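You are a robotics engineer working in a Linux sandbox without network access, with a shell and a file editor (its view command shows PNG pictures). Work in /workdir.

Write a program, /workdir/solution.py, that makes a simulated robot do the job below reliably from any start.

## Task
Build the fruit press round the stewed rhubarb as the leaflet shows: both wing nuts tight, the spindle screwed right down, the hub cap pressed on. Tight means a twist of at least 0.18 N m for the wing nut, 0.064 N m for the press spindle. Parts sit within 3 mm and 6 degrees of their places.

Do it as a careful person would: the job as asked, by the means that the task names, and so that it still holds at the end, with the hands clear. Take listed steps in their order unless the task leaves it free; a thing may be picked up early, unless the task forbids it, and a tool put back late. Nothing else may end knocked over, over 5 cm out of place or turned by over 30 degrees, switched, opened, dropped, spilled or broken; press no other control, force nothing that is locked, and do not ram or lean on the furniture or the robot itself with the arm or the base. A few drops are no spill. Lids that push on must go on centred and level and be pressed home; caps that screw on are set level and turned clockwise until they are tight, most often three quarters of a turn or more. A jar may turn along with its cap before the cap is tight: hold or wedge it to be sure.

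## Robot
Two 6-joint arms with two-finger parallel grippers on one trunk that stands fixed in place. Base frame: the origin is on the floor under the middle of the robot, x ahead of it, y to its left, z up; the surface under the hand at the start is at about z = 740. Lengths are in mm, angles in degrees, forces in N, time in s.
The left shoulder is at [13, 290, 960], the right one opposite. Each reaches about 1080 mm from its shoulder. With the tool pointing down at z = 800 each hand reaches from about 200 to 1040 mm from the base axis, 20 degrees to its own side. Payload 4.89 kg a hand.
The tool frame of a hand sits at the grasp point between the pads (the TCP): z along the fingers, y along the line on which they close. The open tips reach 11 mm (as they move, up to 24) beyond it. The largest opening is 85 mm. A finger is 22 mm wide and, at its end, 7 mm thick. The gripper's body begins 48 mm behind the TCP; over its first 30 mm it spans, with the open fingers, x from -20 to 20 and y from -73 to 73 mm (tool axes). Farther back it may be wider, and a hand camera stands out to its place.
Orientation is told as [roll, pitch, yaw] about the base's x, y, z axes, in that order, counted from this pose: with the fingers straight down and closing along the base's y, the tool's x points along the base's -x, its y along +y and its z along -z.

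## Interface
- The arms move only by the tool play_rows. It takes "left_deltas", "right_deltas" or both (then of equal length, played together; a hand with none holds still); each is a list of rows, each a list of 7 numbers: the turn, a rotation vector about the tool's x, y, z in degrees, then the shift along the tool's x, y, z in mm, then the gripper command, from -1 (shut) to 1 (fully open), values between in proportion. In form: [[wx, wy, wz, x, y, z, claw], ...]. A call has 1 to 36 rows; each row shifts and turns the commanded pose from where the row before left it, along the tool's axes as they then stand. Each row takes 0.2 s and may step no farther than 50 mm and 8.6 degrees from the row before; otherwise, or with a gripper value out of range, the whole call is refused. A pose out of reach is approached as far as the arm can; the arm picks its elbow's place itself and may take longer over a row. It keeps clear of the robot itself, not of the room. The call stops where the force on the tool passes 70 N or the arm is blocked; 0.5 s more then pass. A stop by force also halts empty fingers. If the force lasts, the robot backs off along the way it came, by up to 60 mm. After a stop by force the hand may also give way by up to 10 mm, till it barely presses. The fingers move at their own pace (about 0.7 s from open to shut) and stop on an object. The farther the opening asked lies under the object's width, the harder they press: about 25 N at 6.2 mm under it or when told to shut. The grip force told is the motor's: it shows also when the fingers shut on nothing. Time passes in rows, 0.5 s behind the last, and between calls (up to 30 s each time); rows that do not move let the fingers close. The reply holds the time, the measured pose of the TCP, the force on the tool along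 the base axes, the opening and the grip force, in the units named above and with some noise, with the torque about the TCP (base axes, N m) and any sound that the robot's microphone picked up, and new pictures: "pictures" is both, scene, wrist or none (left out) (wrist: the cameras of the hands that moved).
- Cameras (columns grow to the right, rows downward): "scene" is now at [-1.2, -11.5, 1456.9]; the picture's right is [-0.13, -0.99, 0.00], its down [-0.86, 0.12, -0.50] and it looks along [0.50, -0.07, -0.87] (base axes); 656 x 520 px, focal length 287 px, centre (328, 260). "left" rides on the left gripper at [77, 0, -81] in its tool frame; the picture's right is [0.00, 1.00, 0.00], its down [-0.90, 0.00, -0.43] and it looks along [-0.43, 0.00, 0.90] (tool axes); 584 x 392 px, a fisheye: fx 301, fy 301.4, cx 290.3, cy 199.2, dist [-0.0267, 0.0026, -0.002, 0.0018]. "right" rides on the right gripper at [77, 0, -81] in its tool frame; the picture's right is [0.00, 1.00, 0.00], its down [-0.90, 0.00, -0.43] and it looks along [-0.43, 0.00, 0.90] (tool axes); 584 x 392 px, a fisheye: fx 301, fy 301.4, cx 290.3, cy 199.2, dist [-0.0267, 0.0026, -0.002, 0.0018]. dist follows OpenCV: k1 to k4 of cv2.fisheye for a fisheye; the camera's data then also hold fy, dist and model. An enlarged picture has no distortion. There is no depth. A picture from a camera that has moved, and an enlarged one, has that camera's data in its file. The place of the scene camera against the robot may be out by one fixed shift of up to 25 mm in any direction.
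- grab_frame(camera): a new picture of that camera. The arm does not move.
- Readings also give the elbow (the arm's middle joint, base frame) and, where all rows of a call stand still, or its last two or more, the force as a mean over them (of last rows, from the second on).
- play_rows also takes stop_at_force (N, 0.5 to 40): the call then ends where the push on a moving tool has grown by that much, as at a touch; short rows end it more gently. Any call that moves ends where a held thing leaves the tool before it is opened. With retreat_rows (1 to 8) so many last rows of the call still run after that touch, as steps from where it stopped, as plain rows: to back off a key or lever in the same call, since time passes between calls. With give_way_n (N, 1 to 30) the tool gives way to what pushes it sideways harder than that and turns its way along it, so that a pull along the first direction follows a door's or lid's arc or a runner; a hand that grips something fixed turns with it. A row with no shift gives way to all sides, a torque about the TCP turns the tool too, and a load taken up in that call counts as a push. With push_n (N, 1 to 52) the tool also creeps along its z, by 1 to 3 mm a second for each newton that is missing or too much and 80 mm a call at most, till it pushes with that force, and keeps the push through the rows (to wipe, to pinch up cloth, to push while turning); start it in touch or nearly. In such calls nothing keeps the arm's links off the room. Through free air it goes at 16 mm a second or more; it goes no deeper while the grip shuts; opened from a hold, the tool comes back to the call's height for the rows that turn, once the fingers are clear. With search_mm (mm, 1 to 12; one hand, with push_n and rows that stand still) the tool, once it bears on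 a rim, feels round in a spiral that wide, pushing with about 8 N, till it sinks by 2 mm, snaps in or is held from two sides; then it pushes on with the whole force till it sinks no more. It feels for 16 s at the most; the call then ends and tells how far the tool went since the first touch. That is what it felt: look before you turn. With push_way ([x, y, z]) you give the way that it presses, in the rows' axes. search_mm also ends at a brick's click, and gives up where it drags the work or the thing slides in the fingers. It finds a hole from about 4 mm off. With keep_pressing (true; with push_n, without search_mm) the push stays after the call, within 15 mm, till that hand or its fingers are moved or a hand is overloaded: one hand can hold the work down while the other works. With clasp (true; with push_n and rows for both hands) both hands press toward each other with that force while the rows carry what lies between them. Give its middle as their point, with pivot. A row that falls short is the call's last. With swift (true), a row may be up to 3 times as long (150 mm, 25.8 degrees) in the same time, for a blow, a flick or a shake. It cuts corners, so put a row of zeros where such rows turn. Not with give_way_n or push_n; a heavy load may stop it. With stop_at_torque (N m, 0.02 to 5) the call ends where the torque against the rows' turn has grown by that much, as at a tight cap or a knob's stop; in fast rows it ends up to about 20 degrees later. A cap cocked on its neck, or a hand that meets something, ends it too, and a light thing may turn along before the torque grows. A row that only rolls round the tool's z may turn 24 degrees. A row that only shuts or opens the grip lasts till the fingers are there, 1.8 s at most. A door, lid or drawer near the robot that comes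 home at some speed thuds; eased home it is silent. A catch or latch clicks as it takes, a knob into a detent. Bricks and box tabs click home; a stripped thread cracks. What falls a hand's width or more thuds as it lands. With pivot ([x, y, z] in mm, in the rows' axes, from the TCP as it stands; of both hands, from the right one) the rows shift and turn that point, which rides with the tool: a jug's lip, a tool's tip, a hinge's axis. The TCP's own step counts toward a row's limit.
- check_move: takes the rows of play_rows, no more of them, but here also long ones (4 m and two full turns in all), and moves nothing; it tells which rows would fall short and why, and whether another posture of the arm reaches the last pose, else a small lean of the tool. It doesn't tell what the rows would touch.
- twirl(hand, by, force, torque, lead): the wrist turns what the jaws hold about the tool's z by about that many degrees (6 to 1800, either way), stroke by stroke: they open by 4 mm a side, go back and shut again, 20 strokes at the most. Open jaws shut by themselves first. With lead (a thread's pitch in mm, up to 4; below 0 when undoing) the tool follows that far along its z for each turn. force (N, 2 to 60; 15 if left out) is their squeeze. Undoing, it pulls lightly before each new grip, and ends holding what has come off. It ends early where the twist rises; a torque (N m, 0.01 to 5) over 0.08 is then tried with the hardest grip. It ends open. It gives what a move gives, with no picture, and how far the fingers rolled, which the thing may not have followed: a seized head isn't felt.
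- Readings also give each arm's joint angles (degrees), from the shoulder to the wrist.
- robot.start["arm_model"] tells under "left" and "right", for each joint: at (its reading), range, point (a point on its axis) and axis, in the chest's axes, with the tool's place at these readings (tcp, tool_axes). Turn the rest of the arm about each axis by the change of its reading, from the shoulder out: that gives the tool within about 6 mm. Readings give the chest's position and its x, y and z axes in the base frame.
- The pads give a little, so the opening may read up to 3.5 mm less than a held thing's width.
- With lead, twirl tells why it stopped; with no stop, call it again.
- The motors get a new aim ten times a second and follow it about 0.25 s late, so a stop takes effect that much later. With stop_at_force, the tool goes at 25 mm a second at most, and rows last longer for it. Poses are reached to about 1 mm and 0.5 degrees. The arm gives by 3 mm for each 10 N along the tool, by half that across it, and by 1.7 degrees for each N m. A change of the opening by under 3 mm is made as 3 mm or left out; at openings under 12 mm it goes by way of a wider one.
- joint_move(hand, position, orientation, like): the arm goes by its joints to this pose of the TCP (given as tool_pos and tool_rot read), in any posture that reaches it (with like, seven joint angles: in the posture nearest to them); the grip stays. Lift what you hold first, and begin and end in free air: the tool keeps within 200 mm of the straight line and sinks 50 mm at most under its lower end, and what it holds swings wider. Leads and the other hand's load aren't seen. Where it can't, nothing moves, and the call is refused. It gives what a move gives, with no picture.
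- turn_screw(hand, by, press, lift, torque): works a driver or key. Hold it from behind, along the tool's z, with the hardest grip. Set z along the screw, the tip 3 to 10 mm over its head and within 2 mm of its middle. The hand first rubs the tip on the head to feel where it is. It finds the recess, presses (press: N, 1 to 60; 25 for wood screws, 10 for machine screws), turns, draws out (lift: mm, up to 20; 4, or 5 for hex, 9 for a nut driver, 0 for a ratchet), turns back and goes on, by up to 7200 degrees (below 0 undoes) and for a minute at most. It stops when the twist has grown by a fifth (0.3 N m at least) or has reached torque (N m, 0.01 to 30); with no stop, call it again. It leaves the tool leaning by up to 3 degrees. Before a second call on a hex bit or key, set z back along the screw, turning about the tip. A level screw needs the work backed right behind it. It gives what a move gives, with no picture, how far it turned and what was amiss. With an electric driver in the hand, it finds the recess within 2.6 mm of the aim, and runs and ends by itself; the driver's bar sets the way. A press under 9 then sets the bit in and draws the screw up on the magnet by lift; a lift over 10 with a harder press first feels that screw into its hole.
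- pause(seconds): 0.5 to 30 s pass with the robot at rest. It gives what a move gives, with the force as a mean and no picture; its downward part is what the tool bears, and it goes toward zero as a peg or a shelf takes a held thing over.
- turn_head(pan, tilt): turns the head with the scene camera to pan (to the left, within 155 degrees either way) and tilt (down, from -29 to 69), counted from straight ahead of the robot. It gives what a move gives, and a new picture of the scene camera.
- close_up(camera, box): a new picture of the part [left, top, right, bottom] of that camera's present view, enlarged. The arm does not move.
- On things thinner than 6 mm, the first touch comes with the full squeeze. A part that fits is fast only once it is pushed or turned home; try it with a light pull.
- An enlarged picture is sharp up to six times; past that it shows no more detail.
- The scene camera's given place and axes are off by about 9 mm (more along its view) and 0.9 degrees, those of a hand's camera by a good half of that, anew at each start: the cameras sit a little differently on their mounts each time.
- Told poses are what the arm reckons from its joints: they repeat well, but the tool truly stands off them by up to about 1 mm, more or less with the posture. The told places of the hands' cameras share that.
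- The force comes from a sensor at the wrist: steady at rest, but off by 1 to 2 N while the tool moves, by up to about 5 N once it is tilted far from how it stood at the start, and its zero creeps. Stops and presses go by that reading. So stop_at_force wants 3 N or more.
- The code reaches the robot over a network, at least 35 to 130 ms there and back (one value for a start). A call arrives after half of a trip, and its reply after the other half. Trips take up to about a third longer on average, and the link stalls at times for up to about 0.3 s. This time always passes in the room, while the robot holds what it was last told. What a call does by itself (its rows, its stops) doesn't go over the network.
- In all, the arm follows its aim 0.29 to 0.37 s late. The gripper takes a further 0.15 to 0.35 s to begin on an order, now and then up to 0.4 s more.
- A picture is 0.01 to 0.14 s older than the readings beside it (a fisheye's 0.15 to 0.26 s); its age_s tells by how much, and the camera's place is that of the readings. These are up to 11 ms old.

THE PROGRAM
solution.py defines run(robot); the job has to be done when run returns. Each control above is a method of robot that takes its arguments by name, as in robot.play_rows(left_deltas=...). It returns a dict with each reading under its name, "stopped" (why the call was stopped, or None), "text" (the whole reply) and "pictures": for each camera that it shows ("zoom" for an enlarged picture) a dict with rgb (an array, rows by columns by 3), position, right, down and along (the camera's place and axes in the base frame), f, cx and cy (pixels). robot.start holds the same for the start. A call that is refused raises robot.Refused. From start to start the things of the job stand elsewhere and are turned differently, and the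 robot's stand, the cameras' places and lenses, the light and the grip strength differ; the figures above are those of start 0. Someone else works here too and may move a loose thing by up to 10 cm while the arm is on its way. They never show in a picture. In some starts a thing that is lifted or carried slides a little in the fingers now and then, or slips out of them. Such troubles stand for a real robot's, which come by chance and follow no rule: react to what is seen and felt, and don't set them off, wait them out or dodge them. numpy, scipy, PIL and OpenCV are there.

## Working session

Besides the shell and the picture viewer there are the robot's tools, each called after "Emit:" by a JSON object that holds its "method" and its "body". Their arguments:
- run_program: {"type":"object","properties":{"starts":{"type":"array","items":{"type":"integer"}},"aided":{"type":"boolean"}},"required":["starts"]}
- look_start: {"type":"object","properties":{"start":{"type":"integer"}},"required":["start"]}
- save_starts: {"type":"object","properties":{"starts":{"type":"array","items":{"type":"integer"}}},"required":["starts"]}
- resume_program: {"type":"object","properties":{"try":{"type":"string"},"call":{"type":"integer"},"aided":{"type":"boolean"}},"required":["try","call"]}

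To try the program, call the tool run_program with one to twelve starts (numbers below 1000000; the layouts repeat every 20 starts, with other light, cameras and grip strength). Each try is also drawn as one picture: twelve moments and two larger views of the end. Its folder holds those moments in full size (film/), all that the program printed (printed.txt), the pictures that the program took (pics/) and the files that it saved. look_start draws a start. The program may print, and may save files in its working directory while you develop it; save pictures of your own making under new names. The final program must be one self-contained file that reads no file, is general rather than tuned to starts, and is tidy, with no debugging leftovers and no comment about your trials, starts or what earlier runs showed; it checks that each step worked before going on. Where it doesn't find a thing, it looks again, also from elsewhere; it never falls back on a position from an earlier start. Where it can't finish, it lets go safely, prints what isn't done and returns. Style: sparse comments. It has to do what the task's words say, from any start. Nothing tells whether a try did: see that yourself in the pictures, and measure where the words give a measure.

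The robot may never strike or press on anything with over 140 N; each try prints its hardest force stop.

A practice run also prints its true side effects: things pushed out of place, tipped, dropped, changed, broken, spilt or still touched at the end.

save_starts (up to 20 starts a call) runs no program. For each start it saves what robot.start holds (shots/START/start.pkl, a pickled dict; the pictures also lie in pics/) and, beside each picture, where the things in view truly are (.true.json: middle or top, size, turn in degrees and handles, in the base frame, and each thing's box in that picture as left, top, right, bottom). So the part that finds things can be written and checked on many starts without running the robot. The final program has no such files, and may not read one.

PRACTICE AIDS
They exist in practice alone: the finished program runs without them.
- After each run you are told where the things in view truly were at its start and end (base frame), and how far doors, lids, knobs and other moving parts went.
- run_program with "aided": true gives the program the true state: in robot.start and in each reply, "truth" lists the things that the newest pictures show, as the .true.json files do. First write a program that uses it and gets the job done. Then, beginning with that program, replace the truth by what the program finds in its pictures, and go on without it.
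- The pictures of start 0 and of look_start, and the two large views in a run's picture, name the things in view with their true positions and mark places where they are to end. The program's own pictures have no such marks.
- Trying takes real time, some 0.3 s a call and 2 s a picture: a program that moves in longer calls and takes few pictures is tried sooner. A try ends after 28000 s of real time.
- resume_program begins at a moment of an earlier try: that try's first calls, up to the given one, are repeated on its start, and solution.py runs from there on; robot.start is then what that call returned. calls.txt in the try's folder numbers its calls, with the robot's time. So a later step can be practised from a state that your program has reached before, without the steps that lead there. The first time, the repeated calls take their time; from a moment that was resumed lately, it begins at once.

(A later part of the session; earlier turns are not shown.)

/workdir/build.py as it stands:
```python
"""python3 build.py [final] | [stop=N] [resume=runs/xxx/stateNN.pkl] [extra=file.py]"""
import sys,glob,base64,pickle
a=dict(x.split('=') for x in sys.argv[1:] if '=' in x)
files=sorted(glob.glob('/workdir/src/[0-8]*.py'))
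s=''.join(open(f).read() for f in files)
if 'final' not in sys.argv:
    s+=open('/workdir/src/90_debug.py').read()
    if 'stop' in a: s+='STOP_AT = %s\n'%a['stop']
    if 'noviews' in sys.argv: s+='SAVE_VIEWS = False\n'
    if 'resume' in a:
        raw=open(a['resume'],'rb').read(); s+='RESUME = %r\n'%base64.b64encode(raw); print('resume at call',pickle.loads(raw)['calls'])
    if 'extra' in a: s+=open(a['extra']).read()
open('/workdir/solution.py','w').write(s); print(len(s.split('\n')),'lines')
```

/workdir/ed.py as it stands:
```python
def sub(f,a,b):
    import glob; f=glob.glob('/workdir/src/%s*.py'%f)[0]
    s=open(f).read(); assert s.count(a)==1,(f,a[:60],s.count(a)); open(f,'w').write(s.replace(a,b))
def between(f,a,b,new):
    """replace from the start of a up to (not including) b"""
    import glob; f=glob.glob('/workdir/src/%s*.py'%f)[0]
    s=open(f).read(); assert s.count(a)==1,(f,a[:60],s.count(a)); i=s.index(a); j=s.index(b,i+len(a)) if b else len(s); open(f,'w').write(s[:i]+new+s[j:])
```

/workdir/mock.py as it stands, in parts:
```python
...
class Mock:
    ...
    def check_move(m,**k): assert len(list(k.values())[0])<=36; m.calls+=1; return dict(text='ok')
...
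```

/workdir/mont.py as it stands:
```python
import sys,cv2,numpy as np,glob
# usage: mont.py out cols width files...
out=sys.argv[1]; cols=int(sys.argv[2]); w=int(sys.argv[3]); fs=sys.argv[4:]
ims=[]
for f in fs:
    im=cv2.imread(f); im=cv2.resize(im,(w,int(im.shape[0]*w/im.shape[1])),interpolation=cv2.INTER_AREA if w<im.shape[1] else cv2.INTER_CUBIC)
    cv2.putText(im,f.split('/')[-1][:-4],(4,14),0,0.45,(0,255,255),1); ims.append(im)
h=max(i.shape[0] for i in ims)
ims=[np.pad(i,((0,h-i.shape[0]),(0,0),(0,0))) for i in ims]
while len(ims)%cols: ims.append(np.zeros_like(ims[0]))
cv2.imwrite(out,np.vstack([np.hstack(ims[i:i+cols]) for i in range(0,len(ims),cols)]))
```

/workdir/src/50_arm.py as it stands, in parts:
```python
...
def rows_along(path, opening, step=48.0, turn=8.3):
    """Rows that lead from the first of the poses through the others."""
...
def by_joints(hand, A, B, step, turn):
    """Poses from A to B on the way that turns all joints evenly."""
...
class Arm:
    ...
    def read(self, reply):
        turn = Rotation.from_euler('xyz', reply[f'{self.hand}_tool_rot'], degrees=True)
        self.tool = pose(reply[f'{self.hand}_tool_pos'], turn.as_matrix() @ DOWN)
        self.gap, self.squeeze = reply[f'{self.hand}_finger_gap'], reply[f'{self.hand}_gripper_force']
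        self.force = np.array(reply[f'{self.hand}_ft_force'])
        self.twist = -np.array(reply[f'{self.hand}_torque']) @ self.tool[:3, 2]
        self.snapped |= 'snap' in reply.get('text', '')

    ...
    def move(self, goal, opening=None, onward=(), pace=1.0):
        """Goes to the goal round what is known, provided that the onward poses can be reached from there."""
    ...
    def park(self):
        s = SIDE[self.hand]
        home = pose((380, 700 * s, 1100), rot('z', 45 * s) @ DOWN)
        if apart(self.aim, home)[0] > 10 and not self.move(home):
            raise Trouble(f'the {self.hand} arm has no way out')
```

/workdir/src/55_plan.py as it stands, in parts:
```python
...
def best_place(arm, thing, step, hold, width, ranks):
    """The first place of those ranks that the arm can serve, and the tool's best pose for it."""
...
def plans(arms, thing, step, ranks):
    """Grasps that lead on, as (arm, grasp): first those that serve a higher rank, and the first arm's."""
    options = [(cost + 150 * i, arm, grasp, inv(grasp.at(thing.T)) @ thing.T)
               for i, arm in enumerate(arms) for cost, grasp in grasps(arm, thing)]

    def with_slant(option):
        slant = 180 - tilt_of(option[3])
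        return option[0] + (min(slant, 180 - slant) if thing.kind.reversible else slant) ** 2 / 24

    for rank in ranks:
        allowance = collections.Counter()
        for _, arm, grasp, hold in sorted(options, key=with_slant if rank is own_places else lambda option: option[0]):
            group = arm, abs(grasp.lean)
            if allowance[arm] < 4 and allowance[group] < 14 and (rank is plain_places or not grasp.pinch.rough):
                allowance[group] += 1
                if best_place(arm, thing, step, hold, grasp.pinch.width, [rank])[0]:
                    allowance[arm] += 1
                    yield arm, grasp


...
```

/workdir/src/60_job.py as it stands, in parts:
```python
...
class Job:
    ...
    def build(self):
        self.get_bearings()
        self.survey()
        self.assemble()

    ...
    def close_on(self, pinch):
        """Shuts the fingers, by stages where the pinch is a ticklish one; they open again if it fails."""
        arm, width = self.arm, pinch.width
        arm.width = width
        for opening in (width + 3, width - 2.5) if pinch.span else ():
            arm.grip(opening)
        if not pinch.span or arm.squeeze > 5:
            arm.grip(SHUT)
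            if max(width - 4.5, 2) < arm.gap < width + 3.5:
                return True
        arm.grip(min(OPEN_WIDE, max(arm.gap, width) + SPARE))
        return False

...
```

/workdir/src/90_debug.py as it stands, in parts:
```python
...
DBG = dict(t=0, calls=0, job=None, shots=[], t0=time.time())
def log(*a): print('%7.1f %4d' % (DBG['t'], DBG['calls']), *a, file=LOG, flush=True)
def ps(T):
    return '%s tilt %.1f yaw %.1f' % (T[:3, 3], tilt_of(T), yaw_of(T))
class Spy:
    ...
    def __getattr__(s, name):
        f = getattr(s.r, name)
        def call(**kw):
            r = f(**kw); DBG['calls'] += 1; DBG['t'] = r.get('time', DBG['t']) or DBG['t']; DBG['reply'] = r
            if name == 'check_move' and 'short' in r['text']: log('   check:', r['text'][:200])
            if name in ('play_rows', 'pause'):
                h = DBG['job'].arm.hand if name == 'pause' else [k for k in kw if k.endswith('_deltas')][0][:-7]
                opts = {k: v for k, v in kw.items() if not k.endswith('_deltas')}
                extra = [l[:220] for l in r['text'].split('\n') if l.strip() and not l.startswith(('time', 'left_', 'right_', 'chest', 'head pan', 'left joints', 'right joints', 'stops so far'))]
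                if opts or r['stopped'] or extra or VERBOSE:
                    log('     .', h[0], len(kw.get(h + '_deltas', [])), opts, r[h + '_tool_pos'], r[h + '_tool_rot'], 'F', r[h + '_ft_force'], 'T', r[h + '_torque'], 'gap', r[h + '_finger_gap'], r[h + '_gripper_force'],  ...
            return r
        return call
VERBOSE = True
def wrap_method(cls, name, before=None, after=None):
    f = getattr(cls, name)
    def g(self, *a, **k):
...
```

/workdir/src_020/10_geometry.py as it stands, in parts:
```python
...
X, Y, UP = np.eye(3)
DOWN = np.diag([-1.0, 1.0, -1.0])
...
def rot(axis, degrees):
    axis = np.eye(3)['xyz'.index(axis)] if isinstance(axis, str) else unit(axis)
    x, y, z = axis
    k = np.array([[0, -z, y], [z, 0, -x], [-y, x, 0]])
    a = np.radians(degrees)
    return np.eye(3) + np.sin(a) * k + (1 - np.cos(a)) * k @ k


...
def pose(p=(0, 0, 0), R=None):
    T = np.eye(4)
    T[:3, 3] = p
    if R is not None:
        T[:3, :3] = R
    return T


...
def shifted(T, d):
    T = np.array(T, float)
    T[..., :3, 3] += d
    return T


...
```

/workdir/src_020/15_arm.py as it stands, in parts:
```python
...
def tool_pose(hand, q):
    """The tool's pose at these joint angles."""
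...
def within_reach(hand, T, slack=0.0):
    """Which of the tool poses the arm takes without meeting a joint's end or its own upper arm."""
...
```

```bash
cd /workdir && grep -h "check:" runs/0*_start*/log.txt | sed -e 's/^.*check: //' | sed -e 's/[0-9.]\+/N/g' | sort | uniq -c | sort -rn | head -20 | cut -c1-260; grep -c "check:" runs/0{18,19,20,21}_start*/log.txt | grep -v ":0"
```

```text
    711 right hand would fall short: row N (row N: the arm would meet the robot's body; short by N mm and N degrees; another posture of the arm reaches the last pose)
    561 left hand would fall short: row N, N, N, N, N (row N: the arm would meet the other arm; short by N mm and N degrees; no clear posture reaches the last pose from here)
    275 right hand would fall short: row N, N, N, N (row N: the arm would meet the other arm; short by N mm and N degrees; no clear posture reaches the last pose from here)
    171 left hand would fall short: row N, N, N, N (row N: the arm would meet the other arm; short by N mm and N degrees; no clear posture reaches the last pose from here)
    101 left hand would fall short: row N, N, N, N (row N: the arm would meet the other arm; short by N mm and N degrees; no clear posture reaches the last pose from here; it does with the tool turn
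     34 right hand would fall short: row N, N, N, N (row N: the arm would meet the other arm; short by N mm and N degrees; no clear posture reaches the last pose from here; it does with the tool tur
      6 left hand would fall short: row N (row N: the arm would meet the robot's body; short by N mm and N degrees; another posture of the arm reaches the last pose)
      4 left hand would fall short: row N, N, N, N (row N: the arm would meet the other arm; short by N mm and N degrees; no clear posture reaches the last pose from here; it does with the tool tur
      3 right hand would fall short: row N, N (row N: the arm would meet the other arm; short by N mm and N degrees; no clear posture reaches the last pose from here; it does with the tool turned by [N
      2 left hand would fall short: row N, N, N, N, N (row N: the arm would meet the other arm; short by N mm and N degrees; no clear posture reaches the last pose from here; it does with the tool t
      2 left hand would fall short: row N, N, N, N, N (row N: the arm would meet the other arm; short by N mm and N degrees; no clear posture reaches the last pose from here; it does with the tool 
      2 left hand would fall short: row N, N, N, N (row N: the arm would meet the other arm; short by N mm and N degrees; no clear posture reaches the last pose from here; it does with the tool turne
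runs/018_start81/log.txt:3
runs/018_start82/log.txt:24
runs/018_start96/log.txt:54
runs/019_start102/log.txt:30
runs/019_start111/log.txt:15
runs/020_start120/log.txt:12
runs/021_start140/log.txt:1431
```

```bash
cd /workdir && ls runs/021_start140 | grep -v "^[ov][0-9]" | head -30; ls runs/021_start140/film | head -20; ls runs | tail -5
```

```text
calls.txt
film
film.png
log.txt
pics
printed.txt
solution.py
state00.pkl
state01.pkl
state02.pkl
state03.pkl
state04.pkl
00_0s.png
01_60s.png
02_129s.png
03_206s.png
04_300s.png
05_478s.png
06_681s.png
07_1038s.png
08_1219s.png
09_1520s.png
10_1809s.png
11_2207s.png
021_start150
021_start154
021_start155
021_start157
021_start158
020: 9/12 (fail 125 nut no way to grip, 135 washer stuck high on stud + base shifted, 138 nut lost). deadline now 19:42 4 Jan
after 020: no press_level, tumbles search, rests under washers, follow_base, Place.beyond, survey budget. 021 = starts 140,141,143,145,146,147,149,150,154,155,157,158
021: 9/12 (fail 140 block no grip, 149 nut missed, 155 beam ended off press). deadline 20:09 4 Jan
```

View /workdir/runs/021_start140/film.png

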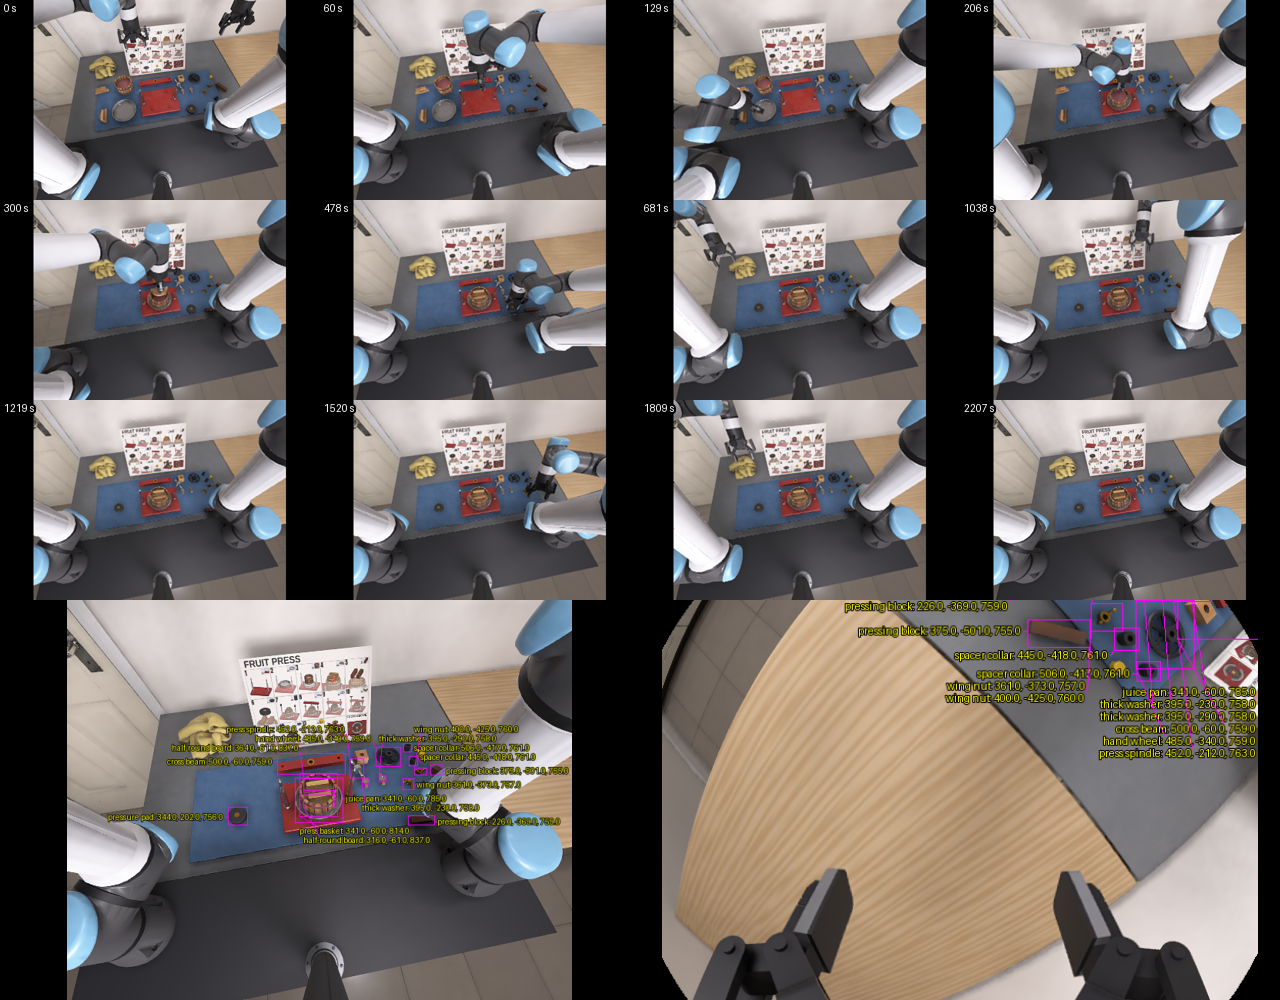

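```bash
cd /workdir && cp -r src src_021 && cat > e.py <<'EOF'
from ed import *
sub('60',"if not pinch.span or arm.squeeze > 5:","if not pinch.span or arm.squeeze > 1 or arm.gap > width - 1.5:")
sub('55',"""        allowance = collections.Counter()
        for _, arm, grasp, hold in sorted(options, key=with_slant if rank is own_places else lambda option: option[0]):
            group = arm, abs(grasp.lean)
            if allowance[arm] < 4 and allowance[group] < 14 and (rank is plain_places or not grasp.pinch.rough):
                allowance[group] += 1
                if best_place(arm, thing, step, hold, grasp.pinch.width, [rank])[0]:
                    allowance[arm] += 1
                    yield arm, grasp
""","""        weighed, offered = collections.Counter(), collections.Counter()
        for _, arm, grasp, hold in sorted(options, key=with_slant if rank is own_places else lambda option: option[0]):
            group = arm, grasp.lean
            if offered[group] < 4 and weighed[group] < 14 and (rank is plain_places or not grasp.pinch.rough):
                weighed[group] += 1
                if best_place(arm, thing, step, hold, grasp.pinch.width, [rank])[0]:
                    offered[group] += 1
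                    yield arm, grasp
""")
EOF
python3 e.py && python3 build.py stop=6 resume=runs/021_start140/state04.pkl
```

```text
resume at call 179
2220 lines
```

Emit:
{"method": "resume_program", "body": {"try": "021_start140", "call": 179}}

```text
start 140: the program ran to its end; ended at 3440 s after 5892 calls; force stops 0; side effects: none; picture: runs/022_start140/film.png
truly, at the start (base frame, mm): juice pan middle [315.0, 165.0, 761.0], turned -90.0 degrees; press basket middle [491.0, 153.0, 786.0], turned -136.0 degrees; half-round board middle [305.0, 299.0, 764.0], turned 0.0 degrees; pressing block middle [375.0, -501.0, 755.0], turned -51.0 degrees; spacer collar middle [242.0, -468.0, 761.0], turned -32.0 degrees; thick washer middle [395.0, -230.0, 758.0], turned -90.0 degrees; half-round board middle [503.0, 315.0, 764.0], turned -82.0 degrees; pressing block middle [226.0, -369.0, 759.0], turned 177.0 degrees; spacer collar middle [295.0, -430.0, 761.0], turned 123.0 degrees; thick washer middle [395.0, -290.0, 758.0], turned -90.0 degrees; pressure pad middle [254.0, -248.0, 756.0], turned 121.0 degrees; cross beam middle [500.0, -60.0, 759.0], turned -90.0 degrees; hand wheel middle [485.0, -340.0, 759.0], turned -90.0 degrees; wing nut middle [361.0, -373.0, 757.0], turned -136.0 degrees; wing nut middle [400.0, -425.0, 760.0], turned -90.0 degrees; press spindle middle [452.0, -212.0, 763.0], turned 49.0 degrees
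truly, at the end (base frame, mm): juice pan middle [341.0, -60.0, 785.0], turned -150.0 degrees; press basket middle [341.0, -60.0, 814.0], turned -70.0 degrees; half-round board middle [364.0, -61.0, 837.0], turned -91.0 degrees; pressing block middle [375.0, -501.0, 755.0], turned -51.0 degrees; spacer collar middle [445.0, -418.0, 761.0], turned -1.0 degrees; thick washer middle [395.0, -230.0, 758.0], turned -90.0 degrees; half-round board middle [316.0, -61.0, 837.0], turned 90.0 degrees; pressing block middle [226.0, -369.0, 759.0], turned 177.0 degrees; spacer collar middle [505.0, -418.0, 761.0], turned 122.0 degrees; thick washer middle [395.0, -290.0, 758.0], turned -90.0 degrees; pressure pad middle [344.0, 202.0, 756.0], turned 91.0 degrees; cross beam middle [500.0, -60.0, 759.0], turned -90.0 degrees; hand wheel middle [485.0, -340.0, 759.0], turned -90.0 degrees; wing nut middle [361.0, -373.0, 757.0], turned -136.0 degrees; wing nut middle [400.0, -425.0, 760.0], turned -90.0 degrees; press spindle middle [452.0, -212.0, 763.0], turned 49.0 degrees
Stopped: looking over the table again does not help
Not fitted: pressing block, pressing block, pressure pad, spacer collar, spacer collar, cross beam, washer, washer, wing nut, wing nut, spindle, hand wheel, hub cap
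```

```bash
cd /workdir; grep -n "plan \|check:\|TROUBLE\|=== STEP\|SURVEY\|inspect" runs/022_start140/log.txt | awk '/check/{if(c++%3)next}1' | sed -e 's/would fall short//; s/the arm would meet//; s/pressing block//' | sed -n 1,80p | cut -c1-170
```

```text
1:    0.0  181 === STEP 4  wall 249 cpu 0
7:  343.5  191 inspect  0.85 [ 225.7 -369.4  748.9] tilt 0.3 yaw 86.6 moved 0.5 0.6 miss 348.3 -104.6 86.5 roll 0
9:  343.5  191 plan left pinch [ 0.  0. 11.] facing 1 lean 0 depth 7 aside 0  [ 225.8 -369.4  777.5] tilt 180.0 yaw 86.6
11:  349.5  194    check: left hand : row 16, 17, 18, 19, 20 (row 16:  the other arm; short by 3.0 mm and 0.0 degrees; no clear posture reaches the last pose from here)
14:  349.5  196 plan left pinch [ 0.  0. 11.] facing 0 lean 0 depth 7 aside 0  [ 225.8 -369.4  777.5] tilt 180.0 yaw -93.4
15:  349.5  197    check: left hand : row 17, 18, 19, 20 (row 17:  the other arm; short by 115.0 mm and 3.0 degrees; no clear posture reaches the last pose from here)
18:  349.5  199 plan left pinch [15.  0. 11.] facing 1 lean 0 depth 7 aside 0  [ 226.6 -354.4  777.5] tilt 180.0 yaw 86.6
19:  349.5  200    check: left hand : row 16, 17, 18, 19 (row 16:  the other arm; short by 112.0 mm and 9.0 degrees; no clear posture reaches the last pose from here)
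22:  349.5  202 plan left pinch [-15.   0.  11.] facing 1 lean 0 depth 7 aside 0  [ 224.9 -384.4  777.5] tilt 180.0 yaw 86.6
23:  349.5  203    check: left hand : row 16, 17, 18, 19, 20 (row 16:  the other arm; short by 4.0 mm and 0.0 degrees; no clear posture reaches the last pose from here)
26:  349.5  205 plan left pinch [ 0.  0. 11.] facing 1 lean 12 depth 7 aside 0  [ 225.5 -373.   777.2] tilt 168.0 yaw 86.6
27:  349.5  206    check: left hand : row 17, 18, 19, 20 (row 17:  the other arm; short by 117.0 mm and 9.0 degrees; no clear posture reaches the last pose from here)
30:  349.5  208 plan left pinch [ 0.  0. 11.] facing 1 lean -12 depth 7 aside 0  [ 226.  -365.8  777.2] tilt 168.0 yaw 86.6
31:  349.5  209    check: left hand : row 16, 17, 18, 19 (row 16:  the other arm; short by 107.0 mm and 8.0 degrees; no clear posture reaches the last pose from here)
34:  349.5  211 plan left pinch [ 0.  0. 11.] facing 0 lean -12 depth 7 aside 0  [ 225.5 -373.   777.2] tilt 168.0 yaw -93.4
35:  349.5  212    check: left hand : row 17, 18, 19, 20 (row 17:  the other arm; short by 118.0 mm and 3.0 degrees; no clear posture reaches the last pose from here)
38:  349.5  214 plan left pinch [ 0.  0. 11.] facing 0 lean 12 depth 7 aside 0  [ 226.  -365.8  777.2] tilt 168.0 yaw -93.4
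39:  349.5  215    check: left hand : row 16, 17, 18, 19 (row 16:  the other arm; short by 98.0 mm and 3.0 degrees; no clear posture reaches the last pose from here)
42:  349.5  217 plan left pinch [-15.   0.  11.] facing 1 lean -12 depth 7 aside 0  [ 225.1 -380.8  777.2] tilt 168.0 yaw 86.6
43:  349.5  218    check: left hand : row 16, 17, 18, 19 (row 16:  the other arm; short by 115.0 mm and 9.0 degrees; no clear posture reaches the last pose from here)
46:  349.5  220 plan left pinch [15.  0. 11.] facing 1 lean 12 depth 7 aside 0  [ 226.4 -358.   777.2] tilt 168.0 yaw 86.6
47:  349.5  221    check: left hand : row 17, 18, 19, 20 (row 17:  the other arm; short by 114.0 mm and 9.0 degrees; no clear posture reaches the last pose from here)
50:  349.5  223 plan left pinch [-15.   0.  11.] facing 1 lean 12 depth 7 aside 0  [ 224.7 -388.   777.2] tilt 168.0 yaw 86.6
51:  349.5  224    check: left hand : row 17, 18, 19, 20 (row 17:  the other arm; short by 120.0 mm and 9.0 degrees; no clear posture reaches the last pose from here)
54:  349.5  226 plan left pinch [15.  0. 11.] facing 1 lean -12 depth 7 aside 0  [ 226.9 -350.8  777.2] tilt 168.0 yaw 86.6
55:  349.5  227    check: left hand : row 15, 16, 17, 18 (row 15:  the other arm; short by 95.0 mm and 8.0 degrees; no clear posture reaches the last pose from here)
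58:  349.5  229 plan left pinch [15.  0. 11.] facing 1 lean -24 depth 5 aside 0  [ 227.1 -346.6  777.9] tilt 156.0 yaw 86.6
59:  349.5  230    check: left hand : row 14, 15, 16, 17 (row 14:  the other arm; short by 24.0 mm and 2.0 degrees; no clear posture reaches the last pose from here; it d
62:  349.5  232 plan left pinch [15.  0. 11.] facing 0 lean 24 depth 5 aside 0  [ 227.1 -346.6  777.9] tilt 156.0 yaw -93.4
63:  349.5  233    check: left hand : row 14, 15, 16, 17 (row 14:  the other arm; short by 19.0 mm and 1.0 degrees; no clear posture reaches the last pose from here)
66:  349.5  235 plan left pinch [ 0.  0. 14.] facing 1 lean -36 depth 3 aside -7  [ 226.2 -362.5  784.6] tilt 144.0 yaw 86.6
67:  349.5  236    check: left hand : row 14, 15, 16 (row 14:  the other arm; short by 118.0 mm and 0.0 degrees; no clear posture reaches the last pose from here; it does
70:  349.5  238 plan left pinch [ 0.  0. 11.] facing 1 lean -36 depth 3 aside 0  [ 226.5 -356.9  777.5] tilt 144.0 yaw 86.6
71:  349.5  239    check: left hand : row 14, 15, 16 (row 14:  the other arm; short by 103.0 mm and 0.0 degrees; no clear posture reaches the last pose from here; it does
74:  349.5  241 plan left pinch [ 0.  0. 14.] facing 0 lean 36 depth 3 aside 7  [ 226.2 -362.5  784.6] tilt 144.0 yaw -93.4
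75:  349.5  242    check: left hand : row 14, 15, 16 (row 14:  the other arm; short by 142.0 mm and 0.0 degrees; no clear posture reaches the last pose from here)
78:  349.5  244 plan right pinch [ 0.  0. 14.] facing 0 lean 48 depth 3 aside 7  [ 226.4 -358.2  782.7] tilt 132.0 yaw -93.4
79:  349.5  245    check: right hand : row 9 (row 9:  the robot's body; short by 6.0 mm and 0.0 degrees; another posture of the arm reaches the last pose)
82:  349.5  247 plan left pinch [ 0.  0. 11.] facing 0 lean 36 depth 3 aside 0  [ 226.5 -356.9  777.5] tilt 144.0 yaw -93.4
83:  349.5  248    check: left hand : row 14, 15, 16 (row 14:  the other arm; short by 137.0 mm and 0.0 degrees; no clear posture reaches the last pose from here)
86:  349.5  250 plan left pinch [15.  0. 11.] facing 1 lean -36 depth 3 aside 0  [ 227.4 -341.9  777.5] tilt 144.0 yaw 86.6
87:  349.5  251    check: left hand : row 13, 14, 15 (row 13:  the other arm; short by 69.0 mm and 0.0 degrees; no clear posture reaches the last pose from here; it does 
90:  349.5  253 plan left pinch [15.  0. 11.] facing 0 lean 36 depth 3 aside 0  [ 227.4 -341.9  777.5] tilt 144.0 yaw -93.4
91:  349.5  254    check: left hand : row 13, 14, 15 (row 13:  the other arm; short by 129.0 mm and 0.0 degrees; no clear posture reaches the last pose from here; it does
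94:  349.5  256 plan left pinch [-15.   0.  11.] facing 1 lean -36 depth 3 aside 0  [ 225.6 -371.9  777.5] tilt 144.0 yaw 86.6
95:  349.5  257    check: left hand : row 14, 15, 16 (row 14:  the other arm; short by 137.0 mm and 0.0 degrees; no clear posture reaches the last pose from here; it does
98:  349.5  259 plan left pinch [-15.   0.  11.] facing 0 lean 36 depth 3 aside 0  [ 225.6 -371.9  777.5] tilt 144.0 yaw -93.4
99:  349.5  260    check: left hand : row 14, 15, 16 (row 14:  the other arm; short by 150.0 mm and 0.0 degrees; no clear posture reaches the last pose from here)
102:  349.5  262 plan right pinch [ 0.  0. 11.] facing 0 lean 48 depth 1 aside 0  [ 226.8 -352.1  775.8] tilt 132.0 yaw -93.4
103:  349.5  263    check: right hand : row 9 (row 9:  the robot's body; short by 15.0 mm and 0.0 degrees; another posture of the arm reaches the last pose)
106:  349.5  265 plan right pinch [15.  0. 11.] facing 0 lean 48 depth 1 aside 0  [ 227.7 -337.1  775.8] tilt 132.0 yaw -93.4
107:  349.5  266    check: right hand : row 9 (row 9:  the robot's body; short by 15.0 mm and 0.0 degrees; another posture of the arm reaches the last pose)
110:  349.5  268 plan right pinch [-15.   0.  11.] facing 0 lean 48 depth 1 aside 0  [ 225.9 -367.1  775.8] tilt 132.0 yaw -93.4
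111:  349.5  269    check: right hand : row 9 (row 9:  the robot's body; short by 16.0 mm and 0.0 degrees; another posture of the arm reaches the last pose)
114:  349.5  271 plan left pinch [ 0.  0. 11.] facing 1 lean 0 depth 7 aside 0  [ 225.8 -369.4  777.5] tilt 180.0 yaw 86.6
115:  349.5  272    check: left hand : row 16, 17, 18, 19, 20 (row 16:  the other arm; short by 3.0 mm and 0.0 degrees; no clear posture reaches the last pose from here)
118:  349.5  274 plan left pinch [ 0.  0. 11.] facing 0 lean 0 depth 7 aside 0  [ 225.8 -369.4  777.5] tilt 180.0 yaw -93.4
119:  349.5  275    check: left hand : row 17, 18, 19, 20 (row 17:  the other arm; short by 115.0 mm and 3.0 degrees; no clear posture reaches the last pose from here)
122:  349.5  277 plan left pinch [15.  0. 11.] facing 1 lean 0 depth 7 aside 0  [ 226.6 -354.4  777.5] tilt 180.0 yaw 86.6
123:  349.5  278    check: left hand : row 16, 17, 18, 19 (row 16:  the other arm; short by 112.0 mm and 9.0 degrees; no clear posture reaches the last pose from here)
126:  349.5  280 plan left pinch [-15.   0.  11.] facing 1 lean 0 depth 7 aside 0  [ 224.9 -384.4  777.5] tilt 180.0 yaw 86.6
127:  349.5  281    check: left hand : row 16, 17, 18, 19, 20 (row 16:  the other arm; short by 4.0 mm and 0.0 degrees; no clear posture reaches the last pose from here)
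130:  349.5  283 plan left pinch [ 0.  0. 11.] facing 1 lean 12 depth 7 aside 0  [ 225.5 -373.   777.2] tilt 168.0 yaw 86.6
131:  349.5  284    check: left hand : row 17, 18, 19, 20 (row 17:  the other arm; short by 117.0 mm and 9.0 degrees; no clear posture reaches the last pose from here)
134:  349.5  286 plan left pinch [ 0.  0. 11.] facing 1 lean -12 depth 7 aside 0  [ 226.  -365.8  777.2] tilt 168.0 yaw 86.6
135:  349.5  287    check: left hand : row 16, 17, 18, 19 (row 16:  the other arm; short by 107.0 mm and 8.0 degrees; no clear posture reaches the last pose from here)
138:  349.5  289 plan left pinch [ 0.  0. 11.] facing 0 lean -12 depth 7 aside 0  [ 225.5 -373.   777.2] tilt 168.0 yaw -93.4
139:  349.5  290    check: left hand : row 17, 18, 19, 20 (row 17:  the other arm; short by 118.0 mm and 3.0 degrees; no clear posture reaches the last pose from here)
142:  349.5  292 plan left pinch [ 0.  0. 11.] facing 0 lean 12 depth 7 aside 0  [ 226.  -365.8  777.2] tilt 168.0 yaw -93.4
143:  349.5  293    check: left hand : row 16, 17, 18, 19 (row 16:  the other arm; short by 98.0 mm and 3.0 degrees; no clear posture reaches the last pose from here)
146:  349.5  295 plan left pinch [-15.   0.  11.] facing 1 lean -12 depth 7 aside 0  [ 225.1 -380.8  777.2] tilt 168.0 yaw 86.6
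147:  349.5  296    check: left hand : row 16, 17, 18, 19 (row 16:  the other arm; short by 115.0 mm and 9.0 degrees; no clear posture reaches the last pose from here)
150:  349.5  298 plan left pinch [15.  0. 11.] facing 1 lean 12 depth 7 aside 0  [ 226.4 -358.   777.2] tilt 168.0 yaw 86.6
151:  349.5  299    check: left hand : row 17, 18, 19, 20 (row 17:  the other arm; short by 114.0 mm and 9.0 degrees; no clear posture reaches the last pose from here)
154:  349.5  301 plan left pinch [-15.   0.  11.] facing 1 lean 12 depth 7 aside 0  [ 224.7 -388.   777.2] tilt 168.0 yaw 86.6
155:  349.5  302    check: left hand : row 17, 18, 19, 20 (row 17:  the other arm; short by 120.0 mm and 9.0 degrees; no clear posture reaches the last pose from here)
158:  349.5  304 plan left pinch [15.  0. 11.] facing 1 lean -12 depth 7 aside 0  [ 226.9 -350.8  777.2] tilt 168.0 yaw 86.6
159:  349.5  305    check: left hand : row 15, 16, 17, 18 (row 15:  the other arm; short by 95.0 mm and 8.0 degrees; no clear posture reaches the last pose from here)
162:  349.5  307 plan left pinch [15.  0. 11.] facing 1 lean -24 depth 5 aside 0  [ 227.1 -346.6  777.9] tilt 156.0 yaw 86.6
163:  349.5  308    check: left hand : row 14, 15, 16, 17 (row 14:  the other arm; short by 24.0 mm and 2.0 degrees; no clear posture reaches the last pose from here; it 
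```

```bash
cd /workdir
python3 - <<'EOF'
s=open('/workdir/build.py').read()
s=s.replace("    if 'noviews'","    if 'calls' in a: s+='MAX_CALLS = %s\\n'%a['calls']\n    if 'noviews'")
open('/workdir/build.py','w').write(s)
s=open('/workdir/src/90_debug.py').read()
s=s.replace("        def call(**kw):\n","        def call(**kw):\n            if DBG['calls'] > MAX_CALLS: log('TOO MANY CALLS'); raise SystemExit\n").replace("VERBOSE = True\n","VERBOSE = True\nMAX_CALLS = 2200\n")
open('/workdir/src/90_debug.py','w').write(s)
EOF
cat > x_park.py <<'EOF'
def assemble(self):
    L, R = self.arms['left'], self.arms['right']
    raw = self.robot.r
    for pan in (-130, 130):
        p = raw.turn_head(pan=pan, tilt=25)['pictures']['scene']; cv2.imwrite('room%d.jpg' % pan, p['rgb'][..., ::-1])
    raw.turn_head(pan=-7, tilt=60)
    L.park(); R.park()
    def probe():
        for x in (200, 226, 260, 300):
            line = ''
            for y in (-260, -300, -340, -370, -400, -430, -460):
                T = pose((x, y, 777), rot('z', 90) @ DOWN)
                if not within_reach('left', T[None])[0]: T = pose((x, y, 777), rot('z', -90) @ DOWN)
                top = shifted(T, 90 * UP)
                if not within_reach('left', np.array([T, top])).all(): line += ' -'; continue
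                rows = rows_along([L.aim, *by_joints('left', L.aim, top, 120, 30), T], L.opening, 1e4, 1e4)
                t = raw.check_move(left_deltas=np.array(rows, float).tolist())['text']
                line += ' ' + ('o' if 'short' not in t else 'A' if 'other arm' in t else 'B' if 'body' in t else '?')
            log('  x', x, line)
    log('parked'); probe()
    for q in (-85, 0, 95), (-105, -15, 100), (-30, -20, 75), (0, -20, 70), (20, -25, 70), (40, -25, 60):
        goal = tool_pose('right', (*q, q[1] + q[2], 90, 0))
        try: ok = R.move(goal)
        except Trouble as e: ok = str(e)
        log('PARK', q, ok, ps(goal), ps(R.tool), DBG['reply'].get('right_joint angles'))
        probe()
    R.park()
    raise SystemExit
Job.assemble = assemble
EOF
python3 build.py calls=500 resume=runs/021_start140/state04.pkl extra=x_park.py
```

```text
resume at call 179
2251 lines
```

Emit:
{"method": "resume_program", "body": {"try": "021_start140", "call": 179}}

```text
start 140: the program ran to its end; ended at 390 s after 211 calls; force stops 0; side effects: none; picture: runs/023_start140/film.png
truly, at the start (base frame, mm): juice pan middle [315.0, 165.0, 761.0], turned -90.0 degrees; press basket middle [491.0, 153.0, 786.0], turned -136.0 degrees; half-round board middle [305.0, 299.0, 764.0], turned 0.0 degrees; pressing block middle [375.0, -501.0, 755.0], turned -51.0 degrees; spacer collar middle [242.0, -468.0, 761.0], turned -32.0 degrees; thick washer middle [395.0, -230.0, 758.0], turned -90.0 degrees; half-round board middle [503.0, 315.0, 764.0], turned -82.0 degrees; pressing block middle [226.0, -369.0, 759.0], turned 177.0 degrees; spacer collar middle [295.0, -430.0, 761.0], turned 123.0 degrees; thick washer middle [395.0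, -290.0, 758.0], turned -90.0 degrees; pressure pad middle [254.0, -248.0, 756.0], turned 121.0 degrees; cross beam middle [500.0, -60.0, 759.0], turned -90.0 degrees; hand wheel middle [485.0, -340.0, 759.0], turned -90.0 degrees; wing nut middle [361.0, -373.0, 757.0], turned -136.0 degrees; wing nut middle [400.0, -425.0, 760.0], turned -90.0 degrees; press spindle middle [452.0, -212.0, 763.0], turned 49.0 degrees
truly, at the end (base frame, mm): juice pan middle [341.0, -60.0, 785.0], turned -150.0 degrees; press basket middle [341.0, -60.0, 814.0], turned -70.0 degrees; half-round board middle [364.0, -61.0, 837.0], turned -91.0 degrees; pressing block middle [375.0, -501.0, 755.0], turned -51.0 degrees; spacer collar middle [242.0, -468.0, 761.0], turned -32.0 degrees; thick washer middle [395.0, -230.0, 758.0], turned -90.0 degrees; half-round board middle [316.0, -61.0, 837.0], turned 90.0 degrees; pressing block middle [226.0, -369.0, 759.0], turned 177.0 degrees; spacer collar middle [295.0, -430.0, 761.0], turned 123.0 degrees; thick washer middle [395.0, -290.0, 758.0], turned -90.0 degrees; pressure pad middle [254.0, -248.0, 756.0], turned 121.0 degrees; cross beam middle [500.0, -60.0, 759.0], turned -90.0 degrees; hand wheel middle [485.0, -340.0, 759.0], turned -90.0 degrees; wing nut middle [361.0, -373.0, 757.0], turned -136.0 degrees; wing nut middle [400.0, -425.0, 760.0], turned -90.0 degrees; press spindle middle [452.0, -212.0, 763.0], turned 49.0 degrees
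```

```bash
cd /workdir; grep -v "     \. " runs/023_start140/log.txt | cut -c1-220; python3 mont.py pics/m.png 2 600 runs/023_start140/room-130.jpg runs/023_start140/room130.jpg
```

```text
  340.3  184 parked
  340.3  184   x 200  A A A A A A A
  340.3  184   x 226  A A A A A A A
  340.3  184   x 260  A A A A A A A
  340.3  184   x 300  o A A A A A -
  347.0  186 PARK (-85, 0, 95) True [ 236.2 -897.  1108.8] tilt 180.0 yaw 95.0 [ 235.5 -897.1 1108.6] tilt 179.8 yaw 94.8 [-85.0, 0.0, 0.0, 95.0, 95.0, 90.2, 0.2]
  347.0  186   x 200  A A A A A A A
  347.0  186   x 226  A A A A A A A
  347.0  186   x 260  A A A A A A A
  347.0  186   x 300  o o A A A A -
  353.4  188 PARK (-105, -15, 100) True [  91.  -822.2 1162.7] tilt 180.0 yaw 75.0 [  90.6 -821.3 1162.5] tilt 179.8 yaw 75.0 [-105.0, -15.2, 0.0, 100.2, 85.2, 90.1, 0.0]
  353.4  188   x 200  B A A A A A A
  353.4  188   x 226  o A A A A A A
  353.4  188   x 260  o A A A A A A
  353.4  188   x 300  o o o o A A -
  361.7  190 PARK (-30, -20, 75) True [ 365.8 -441.8 1342.2] tilt 180.0 yaw 150.0 [ 365.6 -441.8 1342.4] tilt 180.0 yaw 149.7 [-30.0, -20.0, 0.0, 74.9, 54.9, 90.0, 0.3]
  361.7  190   x 200  A A A A A A A
  361.7  190   x 226  A A A A A A A
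  361.7  190   x 260  A A A A A A A
  361.7  190   x 300  o o o o o o -
  368.1  192 PARK (0, -20, 70) True [ 314.9 -286.  1369.3] tilt 180.0 yaw 180.0 [ 315.  -285.4 1370. ] tilt 179.9 yaw 179.8 [0.1, -19.9, 0.0, 69.8, 50.0, 90.0, 0.2]
  368.1  192   x 200  A A B A A A A
  368.1  192   x 226  o o o o B B B
  368.1  192   x 260  o o o o o o o
  368.1  192   x 300  o o o o o o -
  374.2  194 PARK (20, -25, 70) True [ 199.8 -226.5 1380.4] tilt 180.0 yaw -160.0 [ 200.1 -226.4 1380.5] tilt 179.8 yaw -160.2 [20.0, -24.8, 0.0, 69.8, 44.8, 90.0, 0.2]
  374.2  194   x 200  B B B B A B B
  374.2  194   x 226  o o o o B B B
  374.2  194   x 260  o o o o o o o
  374.2  194   x 300  o o o o o o -
  380.1  196 PARK (40, -25, 60) True [  85.1 -224.  1424.3] tilt 180.0 yaw -140.0 [  85.3 -223.7 1425. ] tilt 179.9 yaw -139.9 [40.2, -24.9, 0.0, 59.8, 35.0, 90.1, 0.1]
  380.1  196   x 200  B B B B A B B
  380.1  196   x 226  o o o o B B B
  380.1  196   x 260  o o o o o o o
  380.1  196   x 300  o o o o o o -
  389.5  198 END done 4 wall 71 cpu 3
```

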